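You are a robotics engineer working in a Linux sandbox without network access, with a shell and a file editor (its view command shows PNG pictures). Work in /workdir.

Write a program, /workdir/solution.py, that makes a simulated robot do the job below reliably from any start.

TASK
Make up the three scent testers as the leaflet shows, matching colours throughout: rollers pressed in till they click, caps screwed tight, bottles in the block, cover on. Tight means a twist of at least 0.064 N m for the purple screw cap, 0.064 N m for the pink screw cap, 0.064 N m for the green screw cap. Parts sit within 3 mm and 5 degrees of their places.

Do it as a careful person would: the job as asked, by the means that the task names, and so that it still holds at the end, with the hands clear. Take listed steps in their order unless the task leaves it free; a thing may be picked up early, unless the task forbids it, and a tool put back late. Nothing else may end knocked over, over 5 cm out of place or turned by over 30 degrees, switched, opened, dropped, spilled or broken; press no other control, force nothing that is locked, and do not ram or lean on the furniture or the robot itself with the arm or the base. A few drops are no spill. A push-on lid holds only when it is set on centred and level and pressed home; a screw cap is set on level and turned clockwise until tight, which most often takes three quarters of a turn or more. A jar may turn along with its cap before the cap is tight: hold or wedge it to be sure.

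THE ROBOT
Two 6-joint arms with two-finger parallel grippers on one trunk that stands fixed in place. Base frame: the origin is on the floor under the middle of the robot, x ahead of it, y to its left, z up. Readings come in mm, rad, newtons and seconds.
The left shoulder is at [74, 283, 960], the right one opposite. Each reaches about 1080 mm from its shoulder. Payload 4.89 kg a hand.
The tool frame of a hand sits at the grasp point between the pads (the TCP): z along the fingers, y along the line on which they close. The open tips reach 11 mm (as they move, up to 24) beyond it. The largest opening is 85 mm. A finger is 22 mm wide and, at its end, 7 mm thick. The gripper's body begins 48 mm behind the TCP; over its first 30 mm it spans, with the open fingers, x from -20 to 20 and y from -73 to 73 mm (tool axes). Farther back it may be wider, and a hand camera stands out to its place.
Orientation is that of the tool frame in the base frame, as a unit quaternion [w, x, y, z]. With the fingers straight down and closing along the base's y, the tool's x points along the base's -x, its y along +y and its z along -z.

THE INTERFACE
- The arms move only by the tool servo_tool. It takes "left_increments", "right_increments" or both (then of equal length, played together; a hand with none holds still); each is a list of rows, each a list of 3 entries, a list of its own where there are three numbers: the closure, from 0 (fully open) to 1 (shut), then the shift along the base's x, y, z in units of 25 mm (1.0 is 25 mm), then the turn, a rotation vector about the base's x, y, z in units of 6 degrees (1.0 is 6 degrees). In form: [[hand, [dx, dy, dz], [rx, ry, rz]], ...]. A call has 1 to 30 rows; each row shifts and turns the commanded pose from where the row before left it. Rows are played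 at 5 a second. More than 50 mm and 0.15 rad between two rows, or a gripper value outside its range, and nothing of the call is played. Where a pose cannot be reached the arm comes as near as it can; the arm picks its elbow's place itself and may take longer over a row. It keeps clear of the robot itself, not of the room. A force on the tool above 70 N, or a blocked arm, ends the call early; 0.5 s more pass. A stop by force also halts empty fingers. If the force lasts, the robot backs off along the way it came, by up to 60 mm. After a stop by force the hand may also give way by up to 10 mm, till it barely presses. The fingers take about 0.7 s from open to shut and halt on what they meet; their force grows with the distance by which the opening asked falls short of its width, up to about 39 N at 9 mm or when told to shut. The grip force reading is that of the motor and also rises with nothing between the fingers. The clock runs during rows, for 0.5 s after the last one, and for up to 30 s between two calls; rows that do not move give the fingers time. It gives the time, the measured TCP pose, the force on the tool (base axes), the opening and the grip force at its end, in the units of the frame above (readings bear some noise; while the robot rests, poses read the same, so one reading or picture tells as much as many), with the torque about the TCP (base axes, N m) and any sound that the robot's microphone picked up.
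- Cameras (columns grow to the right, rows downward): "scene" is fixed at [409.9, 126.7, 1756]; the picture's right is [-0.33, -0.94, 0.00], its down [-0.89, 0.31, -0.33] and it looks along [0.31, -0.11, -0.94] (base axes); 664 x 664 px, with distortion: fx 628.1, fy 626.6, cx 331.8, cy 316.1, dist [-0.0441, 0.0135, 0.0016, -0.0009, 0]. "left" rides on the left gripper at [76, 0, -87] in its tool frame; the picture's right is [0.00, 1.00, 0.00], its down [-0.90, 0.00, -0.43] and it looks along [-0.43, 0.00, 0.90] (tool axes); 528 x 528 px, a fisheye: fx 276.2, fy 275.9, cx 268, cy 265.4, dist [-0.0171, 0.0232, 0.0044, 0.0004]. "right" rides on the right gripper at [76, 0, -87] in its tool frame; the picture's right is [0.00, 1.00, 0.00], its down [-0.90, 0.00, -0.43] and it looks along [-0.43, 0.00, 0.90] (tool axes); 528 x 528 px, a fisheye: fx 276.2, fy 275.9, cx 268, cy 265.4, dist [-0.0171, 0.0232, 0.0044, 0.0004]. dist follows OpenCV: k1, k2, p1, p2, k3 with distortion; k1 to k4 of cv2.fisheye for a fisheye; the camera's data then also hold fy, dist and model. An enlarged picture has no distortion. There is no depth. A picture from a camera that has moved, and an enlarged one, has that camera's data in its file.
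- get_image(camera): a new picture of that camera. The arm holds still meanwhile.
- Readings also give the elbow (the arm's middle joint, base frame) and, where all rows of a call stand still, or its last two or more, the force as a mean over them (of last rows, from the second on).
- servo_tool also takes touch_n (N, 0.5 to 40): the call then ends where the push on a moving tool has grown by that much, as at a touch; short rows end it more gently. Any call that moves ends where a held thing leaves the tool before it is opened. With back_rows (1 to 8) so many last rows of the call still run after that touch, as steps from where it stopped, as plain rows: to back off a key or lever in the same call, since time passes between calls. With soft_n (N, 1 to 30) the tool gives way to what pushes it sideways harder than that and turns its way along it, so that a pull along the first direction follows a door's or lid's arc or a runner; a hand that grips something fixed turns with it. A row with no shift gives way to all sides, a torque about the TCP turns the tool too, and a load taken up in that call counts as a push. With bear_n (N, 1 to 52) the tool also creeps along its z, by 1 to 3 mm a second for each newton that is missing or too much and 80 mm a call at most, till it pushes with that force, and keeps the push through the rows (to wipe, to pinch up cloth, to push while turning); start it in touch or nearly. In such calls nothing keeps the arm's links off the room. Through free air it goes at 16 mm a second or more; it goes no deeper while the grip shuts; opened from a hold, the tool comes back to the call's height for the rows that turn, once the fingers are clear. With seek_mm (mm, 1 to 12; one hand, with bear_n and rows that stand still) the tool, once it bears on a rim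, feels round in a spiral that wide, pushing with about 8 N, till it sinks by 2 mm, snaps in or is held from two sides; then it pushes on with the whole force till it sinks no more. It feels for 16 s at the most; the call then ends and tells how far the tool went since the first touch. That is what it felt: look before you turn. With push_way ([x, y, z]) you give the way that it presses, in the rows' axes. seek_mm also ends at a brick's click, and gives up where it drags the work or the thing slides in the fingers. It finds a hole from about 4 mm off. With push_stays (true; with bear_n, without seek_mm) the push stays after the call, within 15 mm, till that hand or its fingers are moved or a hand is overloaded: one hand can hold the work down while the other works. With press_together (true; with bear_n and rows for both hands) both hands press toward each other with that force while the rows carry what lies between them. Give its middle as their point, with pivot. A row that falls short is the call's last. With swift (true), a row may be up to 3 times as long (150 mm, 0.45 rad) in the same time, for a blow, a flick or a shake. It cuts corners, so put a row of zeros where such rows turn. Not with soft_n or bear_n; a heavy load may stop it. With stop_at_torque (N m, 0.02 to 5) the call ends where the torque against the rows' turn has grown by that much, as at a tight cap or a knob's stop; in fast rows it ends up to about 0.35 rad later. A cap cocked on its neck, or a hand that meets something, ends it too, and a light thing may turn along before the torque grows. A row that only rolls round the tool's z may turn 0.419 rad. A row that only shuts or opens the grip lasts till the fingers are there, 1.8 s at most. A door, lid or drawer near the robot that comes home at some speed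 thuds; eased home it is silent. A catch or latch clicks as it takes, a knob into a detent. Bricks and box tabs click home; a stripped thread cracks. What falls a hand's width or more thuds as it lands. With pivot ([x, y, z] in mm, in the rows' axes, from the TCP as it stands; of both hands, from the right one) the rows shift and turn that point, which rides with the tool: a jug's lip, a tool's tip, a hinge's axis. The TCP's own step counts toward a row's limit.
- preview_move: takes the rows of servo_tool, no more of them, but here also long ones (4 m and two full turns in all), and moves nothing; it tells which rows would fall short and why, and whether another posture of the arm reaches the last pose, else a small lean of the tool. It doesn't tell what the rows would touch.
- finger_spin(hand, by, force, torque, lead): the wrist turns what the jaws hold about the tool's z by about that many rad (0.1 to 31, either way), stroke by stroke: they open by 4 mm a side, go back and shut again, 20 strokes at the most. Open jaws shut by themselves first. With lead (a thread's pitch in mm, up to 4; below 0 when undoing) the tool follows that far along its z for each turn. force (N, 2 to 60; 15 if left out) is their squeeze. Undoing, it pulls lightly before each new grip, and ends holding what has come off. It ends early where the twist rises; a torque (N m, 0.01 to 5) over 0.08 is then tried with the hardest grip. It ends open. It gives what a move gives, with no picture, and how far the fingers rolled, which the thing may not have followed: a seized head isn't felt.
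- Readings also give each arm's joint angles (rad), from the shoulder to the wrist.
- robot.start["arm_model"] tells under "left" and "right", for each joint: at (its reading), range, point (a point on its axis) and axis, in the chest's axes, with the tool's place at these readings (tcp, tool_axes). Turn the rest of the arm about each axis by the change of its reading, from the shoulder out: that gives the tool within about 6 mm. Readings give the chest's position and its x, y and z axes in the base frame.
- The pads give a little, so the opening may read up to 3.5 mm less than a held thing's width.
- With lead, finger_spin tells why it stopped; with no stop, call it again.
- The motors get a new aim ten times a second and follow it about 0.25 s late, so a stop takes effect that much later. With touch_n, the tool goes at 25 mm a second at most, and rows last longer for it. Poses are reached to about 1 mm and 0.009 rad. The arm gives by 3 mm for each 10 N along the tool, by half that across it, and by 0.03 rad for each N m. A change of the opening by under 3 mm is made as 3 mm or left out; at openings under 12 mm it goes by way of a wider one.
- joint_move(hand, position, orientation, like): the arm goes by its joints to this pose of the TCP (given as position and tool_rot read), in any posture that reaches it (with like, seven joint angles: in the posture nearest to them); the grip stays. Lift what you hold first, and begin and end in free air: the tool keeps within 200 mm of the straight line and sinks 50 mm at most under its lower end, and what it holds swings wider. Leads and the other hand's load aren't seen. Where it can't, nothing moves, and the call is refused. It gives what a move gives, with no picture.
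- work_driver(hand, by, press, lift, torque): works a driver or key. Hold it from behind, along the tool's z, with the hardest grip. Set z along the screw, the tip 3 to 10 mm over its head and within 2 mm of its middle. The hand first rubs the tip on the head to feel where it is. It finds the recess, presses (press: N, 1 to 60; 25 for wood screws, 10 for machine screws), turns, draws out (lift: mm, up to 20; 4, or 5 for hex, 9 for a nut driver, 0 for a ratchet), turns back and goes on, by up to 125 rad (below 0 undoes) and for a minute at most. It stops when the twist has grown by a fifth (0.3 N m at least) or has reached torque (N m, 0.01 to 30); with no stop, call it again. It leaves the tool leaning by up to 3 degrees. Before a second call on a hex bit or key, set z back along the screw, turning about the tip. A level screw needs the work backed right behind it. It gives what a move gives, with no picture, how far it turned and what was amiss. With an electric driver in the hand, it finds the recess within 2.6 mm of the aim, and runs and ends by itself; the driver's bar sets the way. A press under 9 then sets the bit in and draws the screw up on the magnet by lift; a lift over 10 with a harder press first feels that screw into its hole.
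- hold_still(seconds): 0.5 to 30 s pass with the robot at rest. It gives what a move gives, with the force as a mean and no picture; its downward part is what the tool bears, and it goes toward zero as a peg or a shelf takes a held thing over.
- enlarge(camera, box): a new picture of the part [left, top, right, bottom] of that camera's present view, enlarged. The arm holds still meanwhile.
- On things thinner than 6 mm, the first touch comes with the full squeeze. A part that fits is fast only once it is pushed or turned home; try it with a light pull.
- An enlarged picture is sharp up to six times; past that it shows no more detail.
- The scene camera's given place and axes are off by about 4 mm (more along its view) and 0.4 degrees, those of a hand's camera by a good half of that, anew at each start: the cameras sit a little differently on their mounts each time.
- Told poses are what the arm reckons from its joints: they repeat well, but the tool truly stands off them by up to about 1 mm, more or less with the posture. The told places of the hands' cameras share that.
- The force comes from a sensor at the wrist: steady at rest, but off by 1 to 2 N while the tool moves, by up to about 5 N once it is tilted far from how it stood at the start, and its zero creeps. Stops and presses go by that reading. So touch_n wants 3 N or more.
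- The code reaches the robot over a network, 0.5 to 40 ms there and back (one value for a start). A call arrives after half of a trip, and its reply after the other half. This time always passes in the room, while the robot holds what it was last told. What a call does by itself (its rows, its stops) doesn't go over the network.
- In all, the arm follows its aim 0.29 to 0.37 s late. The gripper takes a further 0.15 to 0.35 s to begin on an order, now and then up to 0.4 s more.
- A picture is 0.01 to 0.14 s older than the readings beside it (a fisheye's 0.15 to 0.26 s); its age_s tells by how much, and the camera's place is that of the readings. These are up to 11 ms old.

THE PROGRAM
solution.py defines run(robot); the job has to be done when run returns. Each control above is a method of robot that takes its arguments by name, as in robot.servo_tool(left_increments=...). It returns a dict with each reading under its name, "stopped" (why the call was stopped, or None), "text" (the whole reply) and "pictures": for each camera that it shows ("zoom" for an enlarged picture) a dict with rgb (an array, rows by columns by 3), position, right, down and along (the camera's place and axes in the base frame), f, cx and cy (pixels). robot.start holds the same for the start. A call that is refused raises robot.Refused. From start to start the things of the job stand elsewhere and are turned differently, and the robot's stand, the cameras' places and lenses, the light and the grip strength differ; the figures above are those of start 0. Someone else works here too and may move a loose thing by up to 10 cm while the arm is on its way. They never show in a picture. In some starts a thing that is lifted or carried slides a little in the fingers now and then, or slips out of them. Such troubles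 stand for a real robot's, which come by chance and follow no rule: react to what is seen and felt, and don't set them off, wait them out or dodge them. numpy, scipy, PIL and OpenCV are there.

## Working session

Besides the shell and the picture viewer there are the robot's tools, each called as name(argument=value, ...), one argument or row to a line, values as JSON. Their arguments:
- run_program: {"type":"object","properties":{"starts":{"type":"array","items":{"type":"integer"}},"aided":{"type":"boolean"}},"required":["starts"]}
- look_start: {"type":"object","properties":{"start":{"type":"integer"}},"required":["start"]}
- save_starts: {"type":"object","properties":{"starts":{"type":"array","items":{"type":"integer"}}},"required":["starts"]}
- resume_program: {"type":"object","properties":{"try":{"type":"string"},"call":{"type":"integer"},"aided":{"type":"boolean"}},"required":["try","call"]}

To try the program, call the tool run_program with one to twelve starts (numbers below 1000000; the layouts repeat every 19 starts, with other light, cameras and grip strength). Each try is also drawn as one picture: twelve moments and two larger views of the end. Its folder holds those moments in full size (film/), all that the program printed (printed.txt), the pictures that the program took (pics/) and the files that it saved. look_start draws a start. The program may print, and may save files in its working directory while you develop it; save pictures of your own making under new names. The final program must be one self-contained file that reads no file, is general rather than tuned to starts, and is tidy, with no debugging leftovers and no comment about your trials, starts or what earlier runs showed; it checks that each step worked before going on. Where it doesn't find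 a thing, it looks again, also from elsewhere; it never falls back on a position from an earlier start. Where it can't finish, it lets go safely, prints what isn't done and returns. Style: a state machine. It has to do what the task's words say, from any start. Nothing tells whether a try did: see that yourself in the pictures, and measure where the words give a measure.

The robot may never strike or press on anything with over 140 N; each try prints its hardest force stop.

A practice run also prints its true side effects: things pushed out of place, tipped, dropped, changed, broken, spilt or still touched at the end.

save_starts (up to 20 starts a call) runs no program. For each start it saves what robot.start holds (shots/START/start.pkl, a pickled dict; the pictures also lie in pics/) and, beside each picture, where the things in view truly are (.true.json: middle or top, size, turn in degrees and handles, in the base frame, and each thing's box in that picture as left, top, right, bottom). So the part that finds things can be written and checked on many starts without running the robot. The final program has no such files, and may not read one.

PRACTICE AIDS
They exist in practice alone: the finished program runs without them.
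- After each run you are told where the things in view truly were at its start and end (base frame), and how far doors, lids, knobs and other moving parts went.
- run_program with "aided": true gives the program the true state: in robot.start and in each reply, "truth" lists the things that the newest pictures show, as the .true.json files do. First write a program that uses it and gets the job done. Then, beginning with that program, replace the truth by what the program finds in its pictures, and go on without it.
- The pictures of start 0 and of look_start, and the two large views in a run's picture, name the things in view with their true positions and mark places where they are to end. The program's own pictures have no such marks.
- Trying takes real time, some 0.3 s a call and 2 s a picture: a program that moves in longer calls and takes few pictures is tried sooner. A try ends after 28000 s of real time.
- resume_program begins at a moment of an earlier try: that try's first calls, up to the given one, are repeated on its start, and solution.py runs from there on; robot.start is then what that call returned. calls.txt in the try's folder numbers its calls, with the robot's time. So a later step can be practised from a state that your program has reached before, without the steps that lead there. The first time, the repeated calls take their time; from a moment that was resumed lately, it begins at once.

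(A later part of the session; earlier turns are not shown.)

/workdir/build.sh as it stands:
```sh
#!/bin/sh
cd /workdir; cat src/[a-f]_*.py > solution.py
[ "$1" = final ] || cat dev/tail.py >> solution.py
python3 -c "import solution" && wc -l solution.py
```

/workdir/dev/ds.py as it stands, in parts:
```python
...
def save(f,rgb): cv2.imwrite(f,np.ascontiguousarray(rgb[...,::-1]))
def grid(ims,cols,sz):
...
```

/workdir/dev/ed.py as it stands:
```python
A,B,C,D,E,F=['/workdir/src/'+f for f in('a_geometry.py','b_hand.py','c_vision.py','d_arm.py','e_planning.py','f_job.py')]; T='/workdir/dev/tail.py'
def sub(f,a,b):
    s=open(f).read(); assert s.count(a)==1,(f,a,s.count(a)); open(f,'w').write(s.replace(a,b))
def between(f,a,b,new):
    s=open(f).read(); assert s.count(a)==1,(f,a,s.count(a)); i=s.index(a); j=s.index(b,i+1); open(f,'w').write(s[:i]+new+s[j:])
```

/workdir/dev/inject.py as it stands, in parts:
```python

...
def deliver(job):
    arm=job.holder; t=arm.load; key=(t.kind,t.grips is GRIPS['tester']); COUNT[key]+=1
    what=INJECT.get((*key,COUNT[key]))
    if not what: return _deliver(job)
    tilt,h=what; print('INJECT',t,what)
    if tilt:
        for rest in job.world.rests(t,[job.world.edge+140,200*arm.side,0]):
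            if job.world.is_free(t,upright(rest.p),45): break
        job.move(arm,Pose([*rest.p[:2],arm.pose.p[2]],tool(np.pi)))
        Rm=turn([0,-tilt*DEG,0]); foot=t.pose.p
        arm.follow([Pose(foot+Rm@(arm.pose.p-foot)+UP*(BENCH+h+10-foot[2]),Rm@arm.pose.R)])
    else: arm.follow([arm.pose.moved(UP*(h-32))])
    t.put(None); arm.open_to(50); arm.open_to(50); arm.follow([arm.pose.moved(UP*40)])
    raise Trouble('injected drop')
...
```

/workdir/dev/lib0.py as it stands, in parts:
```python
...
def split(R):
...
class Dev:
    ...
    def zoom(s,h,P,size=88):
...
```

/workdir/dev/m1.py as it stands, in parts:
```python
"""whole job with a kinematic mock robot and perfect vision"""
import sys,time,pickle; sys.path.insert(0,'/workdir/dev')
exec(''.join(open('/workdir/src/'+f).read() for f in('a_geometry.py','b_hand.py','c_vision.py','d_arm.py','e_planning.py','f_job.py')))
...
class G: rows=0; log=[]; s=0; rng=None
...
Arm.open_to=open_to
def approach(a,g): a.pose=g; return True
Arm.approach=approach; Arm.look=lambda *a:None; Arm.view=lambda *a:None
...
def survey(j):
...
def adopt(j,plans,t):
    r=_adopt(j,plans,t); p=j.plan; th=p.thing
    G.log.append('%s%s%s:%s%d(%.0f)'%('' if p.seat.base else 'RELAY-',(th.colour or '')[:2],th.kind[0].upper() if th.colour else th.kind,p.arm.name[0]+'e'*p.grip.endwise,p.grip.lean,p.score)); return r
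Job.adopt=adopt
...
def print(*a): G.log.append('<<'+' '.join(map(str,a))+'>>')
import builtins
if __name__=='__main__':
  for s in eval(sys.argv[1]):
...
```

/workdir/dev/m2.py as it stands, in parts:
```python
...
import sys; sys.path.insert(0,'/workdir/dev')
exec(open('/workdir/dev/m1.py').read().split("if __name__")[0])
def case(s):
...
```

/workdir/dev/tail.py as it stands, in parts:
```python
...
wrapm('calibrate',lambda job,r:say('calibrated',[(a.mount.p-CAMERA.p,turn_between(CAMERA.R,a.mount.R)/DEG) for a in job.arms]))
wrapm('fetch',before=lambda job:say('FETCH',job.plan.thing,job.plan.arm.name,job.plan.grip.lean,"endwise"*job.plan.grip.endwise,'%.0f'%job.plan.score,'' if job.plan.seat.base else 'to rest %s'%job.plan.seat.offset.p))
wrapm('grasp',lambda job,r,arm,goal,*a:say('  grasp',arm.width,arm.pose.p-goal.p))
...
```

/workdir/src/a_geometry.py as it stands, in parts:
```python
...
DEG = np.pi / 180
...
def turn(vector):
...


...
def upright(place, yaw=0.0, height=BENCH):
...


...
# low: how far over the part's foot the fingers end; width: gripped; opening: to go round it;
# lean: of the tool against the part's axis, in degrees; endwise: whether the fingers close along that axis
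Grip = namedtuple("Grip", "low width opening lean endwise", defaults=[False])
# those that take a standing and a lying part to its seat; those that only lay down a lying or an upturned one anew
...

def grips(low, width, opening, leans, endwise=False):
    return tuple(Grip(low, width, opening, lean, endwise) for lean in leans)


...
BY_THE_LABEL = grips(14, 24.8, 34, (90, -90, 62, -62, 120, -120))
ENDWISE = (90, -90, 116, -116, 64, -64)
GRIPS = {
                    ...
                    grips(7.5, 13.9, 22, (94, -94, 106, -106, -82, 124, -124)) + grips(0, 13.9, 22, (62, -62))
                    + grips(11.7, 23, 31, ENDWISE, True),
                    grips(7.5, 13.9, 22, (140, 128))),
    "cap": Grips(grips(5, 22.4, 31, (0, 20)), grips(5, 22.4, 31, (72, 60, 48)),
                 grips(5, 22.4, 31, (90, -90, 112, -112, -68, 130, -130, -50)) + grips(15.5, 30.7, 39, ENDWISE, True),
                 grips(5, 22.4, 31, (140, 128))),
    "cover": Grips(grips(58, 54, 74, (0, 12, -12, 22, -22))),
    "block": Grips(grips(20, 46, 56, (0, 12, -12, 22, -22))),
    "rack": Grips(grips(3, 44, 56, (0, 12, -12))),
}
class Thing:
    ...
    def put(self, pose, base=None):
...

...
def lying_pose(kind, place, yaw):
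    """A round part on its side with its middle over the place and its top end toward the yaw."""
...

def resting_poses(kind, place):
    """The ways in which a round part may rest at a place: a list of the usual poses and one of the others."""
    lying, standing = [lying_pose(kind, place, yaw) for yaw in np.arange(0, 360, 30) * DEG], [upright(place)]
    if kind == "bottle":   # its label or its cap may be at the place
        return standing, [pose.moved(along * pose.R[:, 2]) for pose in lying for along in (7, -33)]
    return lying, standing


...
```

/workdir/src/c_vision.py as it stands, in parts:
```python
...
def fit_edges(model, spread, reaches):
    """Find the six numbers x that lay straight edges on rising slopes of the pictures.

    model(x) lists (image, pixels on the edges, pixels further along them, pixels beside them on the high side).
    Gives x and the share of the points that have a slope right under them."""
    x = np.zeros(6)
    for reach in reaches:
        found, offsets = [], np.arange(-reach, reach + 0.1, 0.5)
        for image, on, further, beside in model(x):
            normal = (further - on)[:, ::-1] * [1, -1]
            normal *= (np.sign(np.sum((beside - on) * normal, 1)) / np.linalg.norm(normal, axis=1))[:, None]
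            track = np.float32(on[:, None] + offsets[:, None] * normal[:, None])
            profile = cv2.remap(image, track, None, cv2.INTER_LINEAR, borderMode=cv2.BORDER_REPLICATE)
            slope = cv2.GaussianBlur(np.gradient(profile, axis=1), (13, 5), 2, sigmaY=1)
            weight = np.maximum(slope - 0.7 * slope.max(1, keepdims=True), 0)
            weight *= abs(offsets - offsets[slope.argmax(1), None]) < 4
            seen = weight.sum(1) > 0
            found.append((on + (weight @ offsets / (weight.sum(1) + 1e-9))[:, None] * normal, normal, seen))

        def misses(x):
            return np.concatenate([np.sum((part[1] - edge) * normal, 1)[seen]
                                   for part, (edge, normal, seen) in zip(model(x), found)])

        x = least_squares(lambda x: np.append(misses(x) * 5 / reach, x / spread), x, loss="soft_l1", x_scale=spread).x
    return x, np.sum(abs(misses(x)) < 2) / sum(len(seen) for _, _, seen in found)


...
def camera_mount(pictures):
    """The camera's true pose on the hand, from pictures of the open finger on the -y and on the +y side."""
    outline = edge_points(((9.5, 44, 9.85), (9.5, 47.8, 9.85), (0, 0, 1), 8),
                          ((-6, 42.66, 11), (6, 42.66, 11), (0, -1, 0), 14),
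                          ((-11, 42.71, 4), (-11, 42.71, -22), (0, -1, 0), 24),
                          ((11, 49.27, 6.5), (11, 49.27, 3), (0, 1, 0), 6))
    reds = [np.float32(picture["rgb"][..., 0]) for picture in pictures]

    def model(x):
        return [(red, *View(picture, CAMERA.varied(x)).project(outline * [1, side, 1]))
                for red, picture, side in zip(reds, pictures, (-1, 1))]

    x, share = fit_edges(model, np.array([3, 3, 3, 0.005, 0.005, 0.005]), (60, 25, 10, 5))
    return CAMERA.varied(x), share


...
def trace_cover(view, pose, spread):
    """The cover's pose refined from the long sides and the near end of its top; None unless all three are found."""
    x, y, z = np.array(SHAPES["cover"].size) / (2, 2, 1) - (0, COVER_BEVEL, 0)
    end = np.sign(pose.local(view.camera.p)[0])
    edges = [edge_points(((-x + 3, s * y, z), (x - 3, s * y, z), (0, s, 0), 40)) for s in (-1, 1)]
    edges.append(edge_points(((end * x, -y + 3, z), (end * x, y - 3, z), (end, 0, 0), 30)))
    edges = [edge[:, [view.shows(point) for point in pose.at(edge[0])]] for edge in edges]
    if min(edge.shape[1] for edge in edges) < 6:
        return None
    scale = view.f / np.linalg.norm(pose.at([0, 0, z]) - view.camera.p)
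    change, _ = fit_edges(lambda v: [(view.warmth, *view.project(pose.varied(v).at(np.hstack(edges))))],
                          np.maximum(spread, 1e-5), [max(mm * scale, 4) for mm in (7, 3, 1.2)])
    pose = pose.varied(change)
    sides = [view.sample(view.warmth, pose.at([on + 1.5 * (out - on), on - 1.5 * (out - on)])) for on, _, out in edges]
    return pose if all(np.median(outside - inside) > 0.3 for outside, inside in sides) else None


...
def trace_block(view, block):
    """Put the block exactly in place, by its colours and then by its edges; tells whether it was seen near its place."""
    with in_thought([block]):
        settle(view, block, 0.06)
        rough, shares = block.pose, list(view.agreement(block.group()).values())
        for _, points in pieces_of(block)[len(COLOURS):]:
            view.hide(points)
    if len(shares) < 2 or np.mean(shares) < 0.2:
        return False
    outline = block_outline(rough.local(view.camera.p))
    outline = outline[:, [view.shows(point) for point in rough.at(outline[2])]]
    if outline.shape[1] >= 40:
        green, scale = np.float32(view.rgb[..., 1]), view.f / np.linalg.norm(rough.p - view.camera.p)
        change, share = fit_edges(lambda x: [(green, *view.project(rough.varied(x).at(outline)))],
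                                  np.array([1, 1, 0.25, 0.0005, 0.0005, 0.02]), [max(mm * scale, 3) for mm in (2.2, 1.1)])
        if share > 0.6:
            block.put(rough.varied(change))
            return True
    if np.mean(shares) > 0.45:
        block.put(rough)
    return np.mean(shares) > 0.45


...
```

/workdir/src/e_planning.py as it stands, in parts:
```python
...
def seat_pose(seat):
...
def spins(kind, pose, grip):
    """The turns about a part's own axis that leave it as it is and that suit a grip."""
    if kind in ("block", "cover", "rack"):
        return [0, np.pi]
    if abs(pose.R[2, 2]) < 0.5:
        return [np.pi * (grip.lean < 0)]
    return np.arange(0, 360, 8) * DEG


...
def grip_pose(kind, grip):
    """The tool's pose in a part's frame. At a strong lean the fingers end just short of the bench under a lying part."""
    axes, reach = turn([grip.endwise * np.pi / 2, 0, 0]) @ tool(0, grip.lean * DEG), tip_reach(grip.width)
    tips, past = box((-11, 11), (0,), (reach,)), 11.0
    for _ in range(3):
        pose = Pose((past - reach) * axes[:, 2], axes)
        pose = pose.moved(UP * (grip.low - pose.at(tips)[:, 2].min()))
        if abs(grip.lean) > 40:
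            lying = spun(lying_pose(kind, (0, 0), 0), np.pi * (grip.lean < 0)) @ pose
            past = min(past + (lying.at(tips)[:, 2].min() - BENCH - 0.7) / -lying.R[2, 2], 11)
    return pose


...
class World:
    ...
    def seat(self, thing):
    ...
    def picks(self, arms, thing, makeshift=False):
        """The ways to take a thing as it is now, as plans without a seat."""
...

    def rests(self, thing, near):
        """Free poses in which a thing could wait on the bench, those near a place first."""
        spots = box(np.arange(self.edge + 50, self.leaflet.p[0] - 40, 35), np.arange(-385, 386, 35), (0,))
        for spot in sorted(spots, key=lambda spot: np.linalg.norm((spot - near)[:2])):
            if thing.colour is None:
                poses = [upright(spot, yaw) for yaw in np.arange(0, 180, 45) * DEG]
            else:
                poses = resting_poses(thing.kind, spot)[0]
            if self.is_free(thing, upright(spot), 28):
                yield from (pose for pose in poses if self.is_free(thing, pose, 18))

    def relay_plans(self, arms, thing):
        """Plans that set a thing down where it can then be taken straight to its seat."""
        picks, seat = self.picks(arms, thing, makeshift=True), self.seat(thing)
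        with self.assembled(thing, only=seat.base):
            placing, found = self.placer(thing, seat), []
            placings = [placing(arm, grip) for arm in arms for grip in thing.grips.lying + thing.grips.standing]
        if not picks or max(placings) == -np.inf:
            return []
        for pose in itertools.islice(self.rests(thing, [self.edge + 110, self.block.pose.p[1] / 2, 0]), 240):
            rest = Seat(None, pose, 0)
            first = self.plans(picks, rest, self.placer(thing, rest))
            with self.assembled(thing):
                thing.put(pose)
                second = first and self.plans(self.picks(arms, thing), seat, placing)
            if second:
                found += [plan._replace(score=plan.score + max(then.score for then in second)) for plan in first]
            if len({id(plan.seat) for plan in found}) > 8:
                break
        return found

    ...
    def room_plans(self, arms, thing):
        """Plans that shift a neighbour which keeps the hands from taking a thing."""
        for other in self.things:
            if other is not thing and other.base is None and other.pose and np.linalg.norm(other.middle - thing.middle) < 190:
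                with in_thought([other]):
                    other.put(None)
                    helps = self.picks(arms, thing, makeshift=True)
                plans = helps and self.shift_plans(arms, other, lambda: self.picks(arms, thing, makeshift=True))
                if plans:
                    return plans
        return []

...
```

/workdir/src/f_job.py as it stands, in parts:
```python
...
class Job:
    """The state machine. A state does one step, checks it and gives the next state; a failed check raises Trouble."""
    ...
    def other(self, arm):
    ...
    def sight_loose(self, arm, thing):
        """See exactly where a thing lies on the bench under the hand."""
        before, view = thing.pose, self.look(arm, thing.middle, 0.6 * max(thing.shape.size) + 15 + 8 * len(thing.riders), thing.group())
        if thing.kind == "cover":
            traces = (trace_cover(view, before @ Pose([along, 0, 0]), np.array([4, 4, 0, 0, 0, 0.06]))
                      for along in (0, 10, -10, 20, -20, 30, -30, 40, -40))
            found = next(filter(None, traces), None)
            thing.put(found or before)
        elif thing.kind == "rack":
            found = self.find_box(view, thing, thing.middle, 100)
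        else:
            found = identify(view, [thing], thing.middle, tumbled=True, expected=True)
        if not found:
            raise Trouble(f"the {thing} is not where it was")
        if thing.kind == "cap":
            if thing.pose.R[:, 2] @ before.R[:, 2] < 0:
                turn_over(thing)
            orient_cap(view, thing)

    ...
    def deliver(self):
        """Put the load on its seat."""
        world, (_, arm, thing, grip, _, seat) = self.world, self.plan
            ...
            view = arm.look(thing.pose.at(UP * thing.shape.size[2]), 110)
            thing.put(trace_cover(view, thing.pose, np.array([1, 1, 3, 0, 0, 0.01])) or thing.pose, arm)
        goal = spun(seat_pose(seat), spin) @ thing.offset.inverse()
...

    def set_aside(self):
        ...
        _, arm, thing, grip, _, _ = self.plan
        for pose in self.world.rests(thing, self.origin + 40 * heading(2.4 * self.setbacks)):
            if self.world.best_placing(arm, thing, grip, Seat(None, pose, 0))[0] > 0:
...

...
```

```bash
cd /workdir && python3 - <<'EOF'
exec(open('/workdir/dev/ed.py').read())
# block height fixed
sub(C, "np.array([1, 1, 0.25, 0.0005, 0.0005, 0.02]), [max(mm * scale, 3) for mm in (2.2, 1.1)])", "(1, 1, 0, 0, 0, 0.02), [max(mm * scale, 3) for mm in (2.2, 1.1)])")
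sub(C, "    x = np.zeros(6)\n    for reach in reaches:", "    x, spread = np.zeros(6), np.maximum(spread, 1e-5)\n    for reach in reaches:")
sub(C, "                          np.maximum(spread, 1e-5), [max", "                          spread, [max")
sub(C, "np.array([3, 3, 3, 0.005, 0.005, 0.005])", "(3, 3, 3, 0.005, 0.005, 0.005)")
sub(F, "np.array([4, 4, 0, 0, 0, 0.06])", "(4, 4, 0, 0, 0, 0.06)")
sub(F, "np.array([1, 1, 3, 0, 0, 0.01])", "(1, 1, 3, 0, 0, 0.01)")
# attitude
sub(A, """# lean: of the tool against the part's axis, in degrees; endwise: whether the fingers close along that axis
Grip = namedtuple("Grip", "low width opening lean endwise", defaults=[False])""",
"""# lean: of the tool against the part's axis; attitude: a further turn of the tool in the part's frame (both in degrees)
Grip = namedtuple("Grip", "low width opening lean attitude", defaults=[(0, 0, 0)])""")
sub(A, """def grips(low, width, opening, leans, endwise=False):
    return tuple(Grip(low, width, opening, lean, endwise) for lean in leans)
""", """def grips(low, width, opening, leans, attitudes=((0, 0, 0),)):
    return tuple(Grip(low, width, opening, lean, attitude) for lean in leans for attitude in attitudes)
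""")
sub(A, "ENDWISE = (90, -90, 116, -116, 64, -64)", "ENDWISE = (90, -90, 116, -116, 64, -64), [(90, 0, 0)]   # the fingers close along the part's axis\nEITHER_WAY = (0, 0, 0), (0, 0, 180)")
sub(A, "grips(11.7, 23, 31, ENDWISE, True)", "grips(11.7, 23, 31, *ENDWISE)")
sub(A, "grips(15.5, 30.7, 39, ENDWISE, True)", "grips(15.5, 30.7, 39, *ENDWISE)")
sub(A, "grips(20, 46, 56, (0, 12, -12, 22, -22))", "grips(20, 46, 56, (0, 12, -12, 22, -22), EITHER_WAY)")
sub(A, "grips(3, 44, 56, (0, 12, -12))", "grips(3, 44, 56, (0, 12, -12), EITHER_WAY)")
sub(E, """    if kind in ("block", "cover", "rack"):
        return [0, np.pi]
""", """    if kind in ("block", "cover", "rack"):
        return [0, np.pi] if kind == "cover" else [0]
""")
sub(E, "turn([grip.endwise * np.pi / 2, 0, 0]) @ tool", "turn(np.radians(grip.attitude)) @ tool")
# lying rests for bottles
sub(A, """def resting_poses(kind, place):
    \"\"\"The ways in which a round part may rest at a place: a list of the usual poses and one of the others.\"\"\"
    lying, standing = [lying_pose(kind, place, yaw) for yaw in np.arange(0, 360, 30) * DEG], [upright(place)]
""", """def lying_poses(kind, place):
    return [lying_pose(kind, place, yaw) for yaw in np.arange(0, 360, 30) * DEG]


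def resting_poses(kind, place):
    \"\"\"The ways in which a round part may rest at a place: a list of the usual poses and one of the others.\"\"\"
    lying, standing = lying_poses(kind, place), [upright(place)]
""")
sub(E, """    def rests(self, thing, near):
        \"\"\"Free poses in which a thing could wait on the bench, those near a place first.\"\"\"
""", """    def rests(self, thing, plans, near):
        \"\"\"Free poses in which a thing, taken as in one of some plans, could wait on the bench; near a place first.\"\"\"
        stands = thing.kind == "bottle" and any(plan.grip not in thing.grips.makeshift for plan in plans)
""")
sub(E, "poses = resting_poses(thing.kind, spot)[0]", "poses = [upright(spot)] if stands else lying_poses(thing.kind, spot)")
sub(E, "self.rests(thing, [self.edge + 110,", "self.rests(thing, picks, [self.edge + 110,")
sub(F, "self.world.rests(thing, self.origin", "self.world.rests(thing, [self.plan], self.origin")
sub(E, """        for other in self.things:
            if other is not thing and other.base is None""", """        for other in () if self.picks(arms, thing, makeshift=True) else self.things:
            if other is not thing and other.base is None""")
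for f in (T,'/workdir/dev/m1.py'):
    s=open(f).read().replace('job.plan.grip.endwise','(job.plan.grip.attitude[0]>0)').replace("p.grip.endwise","(p.grip.attitude[0]>0)"); open(f,'w').write(s)
sub('/workdir/dev/inject.py',"job.world.rests(t,[","job.world.rests(t,[job.plan],[")
EOF
grep -n endwise src/* dev/*.py | head; cat > dev/m3.py <<'EOF'
import sys; sys.path.insert(0,'/workdir/dev')
exec(open('/workdir/dev/m1.py').read().split("if __name__")[0])
G.s,G.log,G.rng=3,[],np.random.default_rng(0); j=Job(R); survey(j); w=j.world; j.missing.clear()
for a in j.arms: a.pose=a.home
for c in('purple','green'): t=w.bottles[c]; t.put(seat_pose(w.seat(t)),w.block)
th=w.bottles['pink']
for yaw in (64,244):
    th.put(lying_pose('bottle',(855,171),yaw*DEG))
    builtins.print(w.leaflet.p,[(p.arm.name,p.grip,round(p.score)) for p in w.picks(j.arms,th,True)])
    builtins.print([(p.arm.name,p.grip.lean,round(p.score),p.seat.offset.p) for p in w.relay_plans(j.arms,th)][:5])
EOF
python3 dev/m3.py
```

```text
dev/tail.py:90:wrapm('fetch',before=lambda job:say('FETCH',job.plan.thing,job.plan.arm.name,job.plan.grip.lean,"endwise"*(job.plan.grip.attitude[0]>0),'%.0f'%job.plan.score,'' if job.plan.seat.base else 'to rest %s'%job.plan.seat.offset.p))
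[895.  60. 750.] [('left', Grip(low=14, width=24.8, opening=34, lean=120, attitude=(0, 0, 0)), -5), ('left', Grip(low=14, width=24.8, opening=34, lean=-120, attitude=(0, 0, 0)), -6), ('right', Grip(low=14, width=24.8, opening=34, lean=120, attitude=(0, 0, 0)), -6), ('right', Grip(low=14, width=24.8, opening=34, lean=-120, attitude=(0, 0, 0)), -6)]
[('left', 120, 16, array([834.,  64., 762.])), ('left', -120, 15, array([834.,  64., 762.])), ('right', 120, 29, array([708., -60., 762.])), ('right', -120, 28, array([708., -60., 762.])), ('right', 120, 29, array([719., -50., 762.]))]
[895.  60. 750.] [('left', Grip(low=46, width=16.3, opening=30, lean=76, attitude=(0, 0, 0)), 8), ('left', Grip(low=46, width=16.3, opening=30, lean=62, attitude=(0, 0, 0)), 3), ('right', Grip(low=46, width=16.3, opening=30, lean=76, attitude=(0, 0, 0)), 6), ('right', Grip(low=46, width=16.3, opening=30, lean=62, attitude=(0, 0, 0)), 3)]
[('left', 62, 41, array([834.,  35., 750.])), ('right', 62, 41, array([834.,  35., 750.])), ('left', 62, 39, array([834.,  70., 750.])), ('right', 62, 41, array([834.,  70., 750.])), ('left', 76, 45, array([694., -35., 750.]))]
```

```bash
cd /workdir && export OMP_NUM_THREADS=1; (timeout 560 python3 dev/m1.py "range(19)" > /tmp/m1.txt 2>&1 & timeout 560 python3 dev/m2.py "range(1000,1150)" > /tmp/m2.txt 2>&1; wait); cut -c1-200 /tmp/m1.txt; cut -c1-250 /tmp/m2.txt
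```

```text
Traceback (most recent call last):
  File "/workdir/dev/m1.py", line 57, in <module>
    G.s,G.rows,G.log,G.rng=s,0,[],np.random.default_rng(s); t0=time.time(); run(R)
                                                                            ~~~^^^
  File "<string>", line 1662, in run
  File "<string>", line 1466, in next_part
  File "<string>", line 1148, in boxed_in
  File "<string>", line 1019, in picks
  File "<string>", line 202, in lying
AttributeError: 'NoneType' object has no attribute 'R'
1027 FAIL there is no way to han purple roller at [933.  22.] yaw -23 up -0 leaflet [-12.   4.] near block 31 
1064 FAIL there is no way to han pink roller at [839. 105.] yaw 6 up -0 leaflet [-13.  36.] near block 12 
1067 FAIL there is no way to han purple roller at [824. -99.] yaw -174 up -0 leaflet [ -83. -160.] near rack 4 
1085 FAIL there is no way to han pink roller at [905.  90.] yaw -107 up -0 leaflet [ -9. 161.] near cover 72 
1091 FAIL there is no way to han green roller at [935. 211.] yaw -116 up -0 leaflet [-18.  71.] near block 21 
```

```bash
cd /workdir && export OMP_NUM_THREADS=1; sed -i "s/def approach(a,g): a.pose=g; return True/def approach(a,g): a.pose=g.moved(7*UP); return True/" dev/m1.py; (timeout 560 python3 dev/m1.py "range(0,38,2)" > /tmp/m1.txt 2>&1 & timeout 560 python3 dev/m1.py "range(1,38,2)" > /tmp/m2.txt 2>&1; wait); cut -c1-200 /tmp/m1.txt /tmp/m2.txt
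```

```text
0 15s 2013  
2 16s 1904  
4 19s 2186 RELAY-block:r0(22) RELAY-piR:r106(27) RELAY-grC:le90(34) 
6 22s 2037 RELAY-block:l12(11) RELAY-grR:l-94(36) RELAY-puC:r90(45) 
8 12s 1765  
10 19s 1984 RELAY-block:l0(22) RELAY-grC:l60(50) 
12 19s 2061 RELAY-rack:r0(25) RELAY-puR:r-94(43) RELAY-puC:r-90(42) 
14 16s 2079 RELAY-piR:l84(44) 
16 18s 2109 RELAY-piR:r-94(43) RELAY-puC:l90(40) 
18 15s 1835  
20 14s 1999 RELAY-piR:r-94(43) 
22 18s 2135 RELAY-grR:l94(45) RELAY-grC:l90(46) 
24 13s 2067  
26 12s 1917  
28 12s 1893  
30 13s 1800  
32 14s 1814 RELAY-grR:r-94(42) 
34 13s 2051  
36 14s 1955  
1 14s 1995 RELAY-piR:r-94(43) 
3 18s 2159 RELAY-grR:l94(45) RELAY-grC:l90(46) 
5 16s 2065  
7 16s 1992  
9 13s 1893  
11 14s 1800  
13 15s 1851 RELAY-grR:r-94(42) 
15 14s 2050  
17 14s 1954  
19 15s 2013  
21 14s 1904  
23 18s 2128 RELAY-block:r0(22) RELAY-grC:re90(34) 
25 21s 2004 RELAY-block:l0(20) RELAY-grR:l-94(41) RELAY-puC:r90(45) 
27 11s 1771  
29 13s 1972 RELAY-block:l0(15) RELAY-grC:l60(50) 
31 17s 2075 RELAY-rack:r0(25) RELAY-puR:r-94(43) RELAY-puC:r-90(42) 
33 15s 2077 RELAY-piR:l84(43) 
35 17s 2075 RELAY-puC:l90(41) 
37 14s 1835  
```

```bash
cd /workdir && ./build.sh
```

```text
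1777 solution.py
```

run_program(
  starts=[22,29,30,31,32,33,34,35,36,37],
  aided=true,
)

```text
start 22: the program ran to its end; ended at 1014 s after 559 calls; force stops 0; side effects: none; picture: runs/032_start22/film.png
truly, at the start (base frame, mm): tester block middle [753.0, 74.0, 765.0], turned -99.0 degrees; purple tester bottle middle [781.0, 182.0, 779.0], turned -116.0 degrees; pink tester bottle middle [837.0, 134.0, 779.0], turned -169.0 degrees; green tester bottle middle [699.0, 286.0, 779.0], turned 94.0 degrees; clear cover middle [831.0, 373.0, 789.0], turned 94.0 degrees; purple roller middle [842.0, -22.0, 757.0], turned 169.0 degrees; purple screw cap middle [777.0, -182.0, 761.0], turned 161.0 degrees; pink roller middle [851.0, -249.0, 757.0], turned -153.0 degrees; pink screw cap middle [786.0, -86.0, 761.0], turned 102.0 degrees; green roller middle [703.0, -183.0, 757.0], turned 16.0 degrees; green screw cap middle [768.0, 255.0, 761.0], turned -87.0 degrees; roller rack middle [850.0, -140.0, 756.0], turned -90.0 degrees
truly, at the end (base frame, mm): tester block middle [755.0, 71.0, 765.0], turned -99.0 degrees; purple tester bottle middle [762.0, 113.0, 787.0], turned 121.0 degrees; pink tester bottle middle [754.0, 71.0, 787.0], turned -43.0 degrees; green tester bottle middle [749.0, 29.0, 787.0], turned -76.0 degrees; clear cover middle [756.0, 71.0, 805.0], turned -99.0 degrees; purple roller middle [762.0, 113.0, 820.0], turned -25.0 degrees; purple screw cap middle [762.0, 113.0, 820.0], turned -155.0 degrees; pink roller middle [754.0, 71.0, 820.0], turned 41.0 degrees; pink screw cap middle [754.0, 71.0, 820.0], turned -64.0 degrees; green roller middle [749.0, 29.0, 820.0], turned 162.0 degrees; green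 screw cap middle [749.0, 29.0, 820.0], turned -19.0 degrees
truly, parts that move: spray button slides from 0 (shut) to 4 (open) mm: -0 at the start, -0 to -0 on the way, -0 at the end
Trouble: the pink bottle slipped out of the fingers
The three testers are made up.

start 29: the program ran to its end; ended at 1053 s after 619 calls; force stops 0; side effects: none; picture: runs/032_start29/film.png
truly, at the start (base frame, mm): tester block middle [883.0, 47.0, 765.0], turned 80.0 degrees; purple tester bottle middle [809.0, 101.0, 779.0], turned -2.0 degrees; pink tester bottle middle [807.0, 197.0, 779.0], turned 10.0 degrees; green tester bottle middle [876.0, 158.0, 779.0], turned -62.0 degrees; clear cover middle [896.0, 309.0, 789.0], turned 26.0 degrees; purple roller middle [947.0, -87.0, 757.0], turned 156.0 degrees; purple screw cap middle [960.0, -289.0, 761.0], turned -72.0 degrees; pink roller middle [820.0, -131.0, 757.0], turned -174.0 degrees; pink screw cap middle [804.0, -193.0, 761.0], turned 141.0 degrees; green roller middle [896.0, -255.0, 757.0], turned 173.0 degrees; green screw cap middle [956.0, 14.0, 761.0], turned -36.0 degrees
truly, at the end (base frame, mm): tester block middle [850.0, 60.0, 765.0], turned 80.0 degrees; purple tester bottle middle [842.0, 20.0, 787.0], turned -145.0 degrees; pink tester bottle middle [850.0, 61.0, 787.0], turned -158.0 degrees; green tester bottle middle [857.0, 101.0, 787.0], turned 138.0 degrees; clear cover middle [850.0, 60.0, 805.0], turned -100.0 degrees; purple roller middle [842.0, 20.0, 820.0], turned 138.0 degrees; purple screw cap middle [842.0, 20.0, 820.0], turned -31.0 degrees; pink roller middle [850.0, 61.0, 820.0], turned 75.0 degrees; pink screw cap middle [850.0, 61.0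, 820.0], turned -29.0 degrees; green roller middle [857.0, 101.0, 820.0], turned 52.0 degrees; green screw cap middle [857.0, 101.0, 820.0], turned 82.0 degrees
Trouble: the green cap is not where it was
Trouble: the pink cap slipped out of the fingers
The three testers are made up.

start 30: the program ran to its end; ended at 828 s after 482 calls; force stops 0; side effects: none; picture: runs/032_start30/film.png
truly, at the start (base frame, mm): tester block middle [841.0, 126.0, 765.0], turned -65.0 degrees; purple tester bottle middle [748.0, 209.0, 779.0], turned -175.0 degrees; pink tester bottle middle [734.0, 322.0, 779.0], turned -141.0 degrees; green tester bottle middle [871.0, 520.0, 779.0], turned -45.0 degrees; clear cover middle [824.0, 307.0, 789.0], turned -89.0 degrees; purple roller middle [877.0, 14.0, 757.0], turned 71.0 degrees; purple screw cap middle [836.0, -105.0, 761.0], turned -27.0 degrees; pink roller middle [749.0, -226.0, 757.0], turned 178.0 degrees; pink screw cap middle [756.0, -143.0, 761.0], turned -18.0 degrees; green roller middle [797.0, -15.0, 757.0], turned -150.0 degrees; green screw cap middle [714.0, 28.0, 761.0], turned 118.0 degrees; roller rack middle [900.0, -90.0, 756.0], turned -90.0 degrees
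truly, at the end (base frame, mm): tester block middle [842.0, 127.0, 765.0], turned -65.0 degrees; purple tester bottle middle [824.0, 165.0, 787.0], turned 71.0 degrees; pink tester bottle middle [842.0, 127.0, 787.0], turned 68.0 degrees; green tester bottle middle [859.0, 89.0, 787.0], turned 169.0 degrees; clear cover middle [843.0, 126.0, 805.0], turned 115.0 degrees; purple roller middle [824.0, 165.0, 820.0], turned 87.0 degrees; purple screw cap middle [824.0, 165.0, 820.0], turned 141.0 degrees; pink roller middle [842.0, 127.0, 820.0], turned 61.0 degrees; pink screw cap middle [842.0, 127.0, 820.0], turned 161.0 degrees; green roller middle [859.0, 89.0, 820.0], turned 159.0 degrees; green screw cap middle [859.0, 89.0, 820.0], turned -14.0 degrees
truly, parts that move: spray button slides from 0 (shut) to 4 (open) mm: -0 at the start, -0 to -0 on the way, -0 at the end
The three testers are made up.

start 31: the program ran to its end; ended at 969 s after 592 calls; force stops 0; side effects: none; picture: runs/032_start31/film.png
truly, at the start (base frame, mm): tester block middle [753.0, -33.0, 765.0], turned 176.0 degrees; purple tester bottle middle [671.0, 51.0, 779.0], turned 15.0 degrees; pink tester bottle middle [794.0, 127.0, 779.0], turned -86.0 degrees; green tester bottle middle [683.0, 173.0, 779.0], turned -164.0 degrees; clear cover middle [726.0, 258.0, 789.0], turned -22.0 degrees; purple roller middle [794.0, -314.0, 757.0], turned -10.0 degrees; purple screw cap middle [669.0, -237.0, 761.0], turned -177.0 degrees; pink roller middle [835.0, -226.0, 757.0], turned -122.0 degrees; pink screw cap middle [649.0, -128.0, 761.0], turned -104.0 degrees; green roller middle [647.0, -12.0, 757.0], turned -118.0 degrees; green screw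 cap middle [740.0, 67.0, 761.0], turned -91.0 degrees; roller rack middle [800.0, -190.0, 756.0], turned -90.0 degrees
truly, at the end (base frame, mm): tester block middle [753.0, -33.0, 765.0], turned 176.0 degrees; purple tester bottle middle [795.0, -36.0, 787.0], turned -130.0 degrees; pink tester bottle middle [753.0, -33.0, 787.0], turned 122.0 degrees; green tester bottle middle [711.0, -30.0, 787.0], turned 48.0 degrees; clear cover middle [754.0, -33.0, 805.0], turned -4.0 degrees; purple roller middle [795.0, -36.0, 820.0], turned 146.0 degrees; purple screw cap middle [795.0, -36.0, 820.0], turned 38.0 degrees; pink roller middle [753.0, -33.0, 820.0], turned 135.0 degrees; pink screw cap middle [753.0, -33.0, 820.0], turned -135.0 degrees; green roller middle [711.0, -30.0, 820.0], turned 166.0 degrees; green screw cap middle [711.0, -30.0, 820.0], turned -117.0 degrees
Trouble: the purple cap is not where it was
The three testers are made up.

start 32: the program ran to its end; ended at 860 s after 509 calls; force stops 0; side effects: none; picture: runs/032_start32/film.png
truly, at the start (base frame, mm): tester block middle [805.0, 137.0, 765.0], turned -80.0 degrees; purple tester bottle middle [696.0, 129.0, 779.0], turned -33.0 degrees; pink tester bottle middle [737.0, 247.0, 779.0], turned 54.0 degrees; green tester bottle middle [670.0, 260.0, 779.0], turned 5.0 degrees; clear cover middle [801.0, 363.0, 789.0], turned -51.0 degrees; purple roller middle [723.0, 62.0, 757.0], turned -174.0 degrees; purple screw cap middle [736.0, 13.0, 761.0], turned -7.0 degrees; pink roller middle [738.0, 113.0, 757.0], turned -100.0 degrees; pink screw cap middle [873.0, -205.0, 761.0], turned 121.0 degrees; green roller middle [780.0, -164.0, 757.0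], turned 5.0 degrees; green screw cap middle [746.0, -269.0, 761.0], turned -67.0 degrees; roller rack middle [850.0, -90.0, 756.0], turned -90.0 degrees
truly, at the end (base frame, mm): tester block middle [806.0, 136.0, 765.0], turned -81.0 degrees; purple tester bottle middle [800.0, 178.0, 787.0], turned -142.0 degrees; pink tester bottle middle [807.0, 137.0, 787.0], turned -104.0 degrees; green tester bottle middle [813.0, 95.0, 787.0], turned -141.0 degrees; clear cover middle [807.0, 137.0, 805.0], turned -81.0 degrees; purple roller middle [800.0, 178.0, 820.0], turned 23.0 degrees; purple screw cap middle [800.0, 178.0, 820.0], turned 170.0 degrees; pink roller middle [807.0, 137.0, 820.0], turned -20.0 degrees; pink screw cap middle [807.0, 137.0, 820.0], turned -31.0 degrees; green roller middle [813.0, 95.0, 820.0], turned 165.0 degrees; green screw cap middle [813.0, 95.0, 820.0], turned -26.0 degrees
truly, parts that move: spray button slides from 0 (shut) to 4 (open) mm: -0 at the start, -0 to -0 on the way, -0 at the end
Trouble: the cover is not where it was
The three testers are made up.

start 33: the program ran to its end; ended at 929 s after 519 calls; force stops 0; side effects: none; picture: runs/032_start33/film.png
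truly, at the start (base frame, mm): tester block middle [824.0, -66.0, 765.0], turned 108.0 degrees; purple tester bottle middle [733.0, 116.0, 779.0], turned 173.0 degrees; pink tester bottle middle [842.0, 261.0, 779.0], turned 64.0 degrees; green tester bottle middle [740.0, 260.0, 779.0], turned 143.0 degrees; clear cover middle [825.0, 121.0, 789.0], turned -123.0 degrees; purple roller middle [691.0, -176.0, 757.0], turned 95.0 degrees; purple screw cap middle [770.0, -274.0, 761.0], turned 48.0 degrees; pink roller middle [703.0, -108.0, 757.0], turned 14.0 degrees; pink screw cap middle [734.0, -439.0, 761.0], turned 179.0 degrees; green roller middle [680.0, -302.0, 757.0], turned 87.0 degrees; green screw cap middle [731.0, -359.0, 761.0], turned -57.0 degrees; roller rack middle [850.0, -290.0, 756.0], turned -90.0 degrees
truly, at the end (base frame, mm): tester block middle [825.0, -66.0, 765.0], turned 108.0 degrees; purple tester bottle middle [838.0, -106.0, 787.0], turned 40.0 degrees; pink tester bottle middle [826.0, -66.0, 787.0], turned 39.0 degrees; green tester bottle middle [813.0, -26.0, 787.0], turned -12.0 degrees; clear cover middle [827.0, -67.0, 805.0], turned -72.0 degrees; purple roller middle [838.0, -106.0, 820.0], turned 168.0 degrees; purple screw cap middle [838.0, -106.0, 820.0], turned -5.0 degrees; pink roller middle [826.0, -66.0, 820.0], turned -153.0 degrees; pink screw cap middle [826.0, -66.0, 820.0], turned 13.0 degrees; green roller middle [813.0, -26.0, 820.0], turned 153.0 degrees; green screw cap middle [813.0, -26.0, 820.0], turned -28.0 degrees
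truly, parts that move: spray button slides from 0 (shut) to 4 (open) mm: -0 at the start, -0 to -0 on the way, -0 at the end
The three testers are made up.

start 34: the program ran to its end; ended at 878 s after 500 calls; force stops 0; side effects: none; picture: runs/032_start34/film.png
truly, at the start (base frame, mm): tester block middle [795.0, 24.0, 765.0], turned 172.0 degrees; purple tester bottle middle [829.0, 117.0, 779.0], turned 21.0 degrees; pink tester bottle middle [771.0, 291.0, 779.0], turned -152.0 degrees; green tester bottle middle [744.0, -57.0, 779.0], turned -133.0 degrees; clear cover middle [872.0, 302.0, 789.0], turned 117.0 degrees; purple roller middle [763.0, -162.0, 757.0], turned -109.0 degrees; purple screw cap middle [811.0, -205.0, 761.0], turned 55.0 degrees; pink roller middle [785.0, 225.0, 757.0], turned 14.0 degrees; pink screw cap middle [899.0, -39.0, 761.0], turned -1.0 degrees; green roller middle [845.0, -137.0, 757.0], turned 130.0 degrees; green screw cap middle [836.0, -65.0, 761.0], turned 89.0 degrees
truly, at the end (base frame, mm): tester block middle [794.0, 24.0, 765.0], turned 172.0 degrees; purple tester bottle middle [836.0, 19.0, 787.0], turned -116.0 degrees; pink tester bottle middle [794.0, 25.0, 787.0], turned 56.0 degrees; green tester bottle middle [752.0, 30.0, 787.0], turned 94.0 degrees; clear cover middle [795.0, 24.0, 805.0], turned 172.0 degrees; purple roller middle [836.0, 19.0, 820.0], turned 147.0 degrees; purple screw cap middle [836.0, 19.0, 820.0], turned -32.0 degrees; pink roller middle [794.0, 25.0, 820.0], turned -43.0 degrees; pink screw cap middle [794.0, 25.0, 820.0], turned -143.0 degrees; green roller middle [752.0, 30.0, 820.0], turned -56.0 degrees; green screw cap middle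 [752.0, 30.0, 820.0], turned -156.0 degrees
truly, parts that move: spray button slides from 0 (shut) to 4 (open) mm: -0 at the start, -0 to -0 on the way, -0 at the end
The three testers are made up.

start 35: the program ran to its end; ended at 914 s after 535 calls; force stops 0; side effects: none; picture: runs/032_start35/film.png
truly, at the start (base frame, mm): tester block middle [695.0, 33.0, 765.0], turned 39.0 degrees; purple tester bottle middle [630.0, 136.0, 779.0], turned 150.0 degrees; pink tester bottle middle [668.0, 255.0, 779.0], turned 80.0 degrees; green tester bottle middle [587.0, -13.0, 779.0], turned 172.0 degrees; clear cover middle [697.0, 365.0, 789.0], turned -98.0 degrees; purple roller middle [599.0, -67.0, 757.0], turned 143.0 degrees; purple screw cap middle [736.0, 173.0, 761.0], turned -126.0 degrees; pink roller middle [801.0, -185.0, 757.0], turned 21.0 degrees; pink screw cap middle [640.0, -135.0, 761.0], turned -32.0 degrees; green roller middle [589.0, -165.0, 757.0], turned -137.0 degrees; green screw cap middle [700.0, -244.0, 761.0], turned 82.0 degrees; roller rack middle [750.0, -140.0, 756.0], turned -90.0 degrees; metal sheet middle [979.0, -288.0, 751.0], turned -93.0 degrees; candle jar middle [1039.0, -201.0, 798.0], turned -20.0 degrees; leaflet middle [884.0, 60.0, 870.0], turned -90.0 degrees
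truly, at the end (base frame, mm): tester block middle [695.0, 33.0, 765.0], turned 38.0 degrees; purple tester bottle middle [662.0, 7.0, 787.0], turned 8.0 degrees; pink tester bottle middle [695.0, 33.0, 787.0], turned -122.0 degrees; green tester bottle middle [728.0, 59.0, 787.0], turned 34.0 degrees; clear cover middle [696.0, 33.0, 805.0], turned -142.0 degrees; purple roller middle [662.0, 7.0, 820.0], turned 171.0 degrees; purple screw cap middle [662.0, 7.0, 820.0], turned -46.0 degrees; pink roller middle [694.0, 33.0, 820.0], turned 108.0 degrees; pink screw cap middle [694.0, 33.0, 820.0], turned -97.0 degrees; green roller middle [728.0, 59.0, 820.0], turned -46.0 degrees; green screw cap middle [728.0, 59.0, 820.0], turned -97.0 degrees
The three testers are made up.

start 36: the program ran to its end; ended at 982 s after 540 calls; force stops 0; side effects: none; picture: runs/032_start36/film.png
truly, at the start (base frame, mm): tester block middle [800.0, -72.0, 765.0], turned -94.0 degrees; purple tester bottle middle [660.0, 2.0, 779.0], turned -19.0 degrees; pink tester bottle middle [647.0, 293.0, 779.0], turned 155.0 degrees; green tester bottle middle [745.0, -232.0, 779.0], turned -5.0 degrees; clear cover middle [801.0, 259.0, 789.0], turned -121.0 degrees; purple roller middle [712.0, -102.0, 757.0], turned -25.0 degrees; purple screw cap middle [701.0, -388.0, 761.0], turned 52.0 degrees; pink roller middle [718.0, 13.0, 757.0], turned -89.0 degrees; pink screw cap middle [658.0, -150.0, 761.0], turned 141.0 degrees; green roller middle [752.0, -395.0, 757.0], turned -30.0 degrees; green screw cap middle [738.0, -183.0, 761.0], turned 5.0 degrees; roller rack middle [800.0, -240.0, 756.0], turned -90.0 degrees
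truly, at the end (base frame, mm): tester block middle [801.0, -71.0, 765.0], turned -95.0 degrees; purple tester bottle middle [805.0, -29.0, 787.0], turned -151.0 degrees; pink tester bottle middle [801.0, -71.0, 787.0], turned -27.0 degrees; green tester bottle middle [798.0, -113.0, 787.0], turned -125.0 degrees; clear cover middle [802.0, -72.0, 805.0], turned 85.0 degrees; purple roller middle [805.0, -29.0, 820.0], turned 127.0 degrees; purple screw cap middle [805.0, -29.0, 820.0], turned 154.0 degrees; pink roller middle [801.0, -71.0, 820.0], turned 134.0 degrees; pink screw cap middle [801.0, -71.0, 820.0], turned -47.0 degrees; green roller middle [798.0, -113.0, 820.0], turned 149.0 degrees; green screw cap middle [798.0, -113.0, 820.0], turned -30.0 degrees
Trouble: the cover is not where it was
The three testers are made up.

start 37: the program ran to its end; ended at 843 s after 504 calls; force stops 0; side effects: none; picture: runs/032_start37/film.png
truly, at the start (base frame, mm): tester block middle [728.0, 83.0, 765.0], turned -56.0 degrees; purple tester bottle middle [743.0, 198.0, 779.0], turned 34.0 degrees; pink tester bottle middle [776.0, 268.0, 779.0], turned 69.0 degrees; green tester bottle middle [835.0, 95.0, 779.0], turned 100.0 degrees; clear cover middle [845.0, 217.0, 789.0], turned -91.0 degrees; purple roller middle [832.0, -1.0, 757.0], turned 74.0 degrees; purple screw cap middle [724.0, -208.0, 761.0], turned 132.0 degrees; pink roller middle [696.0, -74.0, 757.0], turned 97.0 degrees; pink screw cap middle [740.0, -68.0, 761.0], turned -57.0 degrees; green roller middle [833.0, -240.0, 757.0], turned 41.0 degrees; green screw cap middle [789.0, -293.0, 761.0], turned 149.0 degrees; roller rack middle [850.0, -140.0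, 756.0], turned -90.0 degrees
truly, at the end (base frame, mm): tester block middle [729.0, 83.0, 765.0], turned -56.0 degrees; purple tester bottle middle [705.0, 118.0, 787.0], turned -84.0 degrees; pink tester bottle middle [728.0, 83.0, 787.0], turned -67.0 degrees; green tester bottle middle [752.0, 49.0, 787.0], turned 15.0 degrees; clear cover middle [730.0, 83.0, 805.0], turned -57.0 degrees; purple screw cap middle [705.0, 118.0, 820.0], turned -126.0 degrees; pink roller middle [728.0, 83.0, 820.0], turned 85.0 degrees; pink screw cap middle [728.0, 83.0, 820.0], turned -174.0 degrees; green roller middle [752.0, 49.0, 820.0], turned 166.0 degrees; green screw cap middle [752.0, 49.0, 820.0], turned -6.0 degrees
The three testers are made up.
```

```bash
cd /workdir; ls; ls runs | head -20; ls runs/001*/ runs/001*/pics | head -60; ls dev
```

```text
build.sh
dev
mont.py
pics
runs
shots
solution.py
src
start0
002_start0
003_start0
004_start0
005_start0
006_start0
007_start0
008_start0
009_start0
010_start0
011_start0
012_start0
013_start0
014_start0
014_start1
014_start2
014_start3
014_start4
014_start5
014_start6
014_start7
b1.py
b2.py
b9.py
b9s.py
c1.py
cal.pkl
cal.py
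cal2.pkl
cal2.py
col.pkl
col.py
col2.py
col3.py
cv1.py
ds.py
e1.py
e10.py
e11.py
e12.py
e2.py
e3.py
e4.py
e5.py
e6.py
e7.py
e8.py
e9.py
ed.py
h1.py
h2.py
h3.py
h4.py
haze.py
inject.py
k2.py
k3.py
k4.py
k5.py
k6.py
lib0.py
m1.py
m2.py
m3.py
meas.py
p1.py
p2.py
p3.py
pv.py
sh.py
sum.sh
t1.py
t2.py
t3.py
t4.py
t5.py
t6.py
t7.py
tail.py
truth.pkl
w1.pyls: cannot access 'runs/001*/': No such file or directory
ls: cannot access 'runs/001*/pics': No such file or directory
```

```bash
cd /workdir && ls pics | head -30; for r in 002 003; do echo $r; ls runs/${r}_start0 runs/${r}_start0/pics | head -40; done
```

```text
002
runs/002_start0:
calls.txt
film
film.png
pics
printed.txt
solution.py

runs/002_start0/pics:
000_left.json
000_left.png
000_right.json
000_right.png
000_scene.json
000_scene.png
001_zoom.json
001_zoom.png
002_zoom.json
002_zoom.png
003_zoom.json
003_zoom.png
004_zoom.json
004_zoom.png
005_zoom.json
005_zoom.png
006_zoom.json
006_zoom.png
007_zoom.json
007_zoom.png
008_zoom.json
008_zoom.png
003
runs/003_start0:
calls.txt
film
film.png
pics
printed.txt
solution.py

runs/003_start0/pics:
000_left.json
000_left.png
000_right.json
000_right.png
000_scene.json
000_scene.png
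010_left.json
010_left.png
013_left.json
013_left.png
018_zoom.json
018_zoom.png
019_zoom.json
019_zoom.png
020_scene.json
020_scene.png
021_right.json
021_right.png
027_zoom.json
027_zoom.png
031_zoom.json
031_zoom.png
032_left.json
032_left.png
```

```bash
cd /workdir && python3 - <<'EOF'
import sys,glob,cv2; sys.path.insert(0,'dev')
from ds import save,grid
fs=sorted(glob.glob('runs/002_start0/pics/*zoom.png'))+sorted(glob.glob('runs/003_start0/pics/*zoom.png'))
save('/tmp/a.png',grid([cv2.imread(f)[...,::-1] for f in fs][:12],4,330))
print(fs)
EOF
```

```text
['runs/002_start0/pics/001_zoom.png', 'runs/002_start0/pics/002_zoom.png', 'runs/002_start0/pics/003_zoom.png', 'runs/002_start0/pics/004_zoom.png', 'runs/002_start0/pics/005_zoom.png', 'runs/002_start0/pics/006_zoom.png', 'runs/002_start0/pics/007_zoom.png', 'runs/002_start0/pics/008_zoom.png', 'runs/003_start0/pics/018_zoom.png', 'runs/003_start0/pics/019_zoom.png', 'runs/003_start0/pics/027_zoom.png', 'runs/003_start0/pics/031_zoom.png']
```

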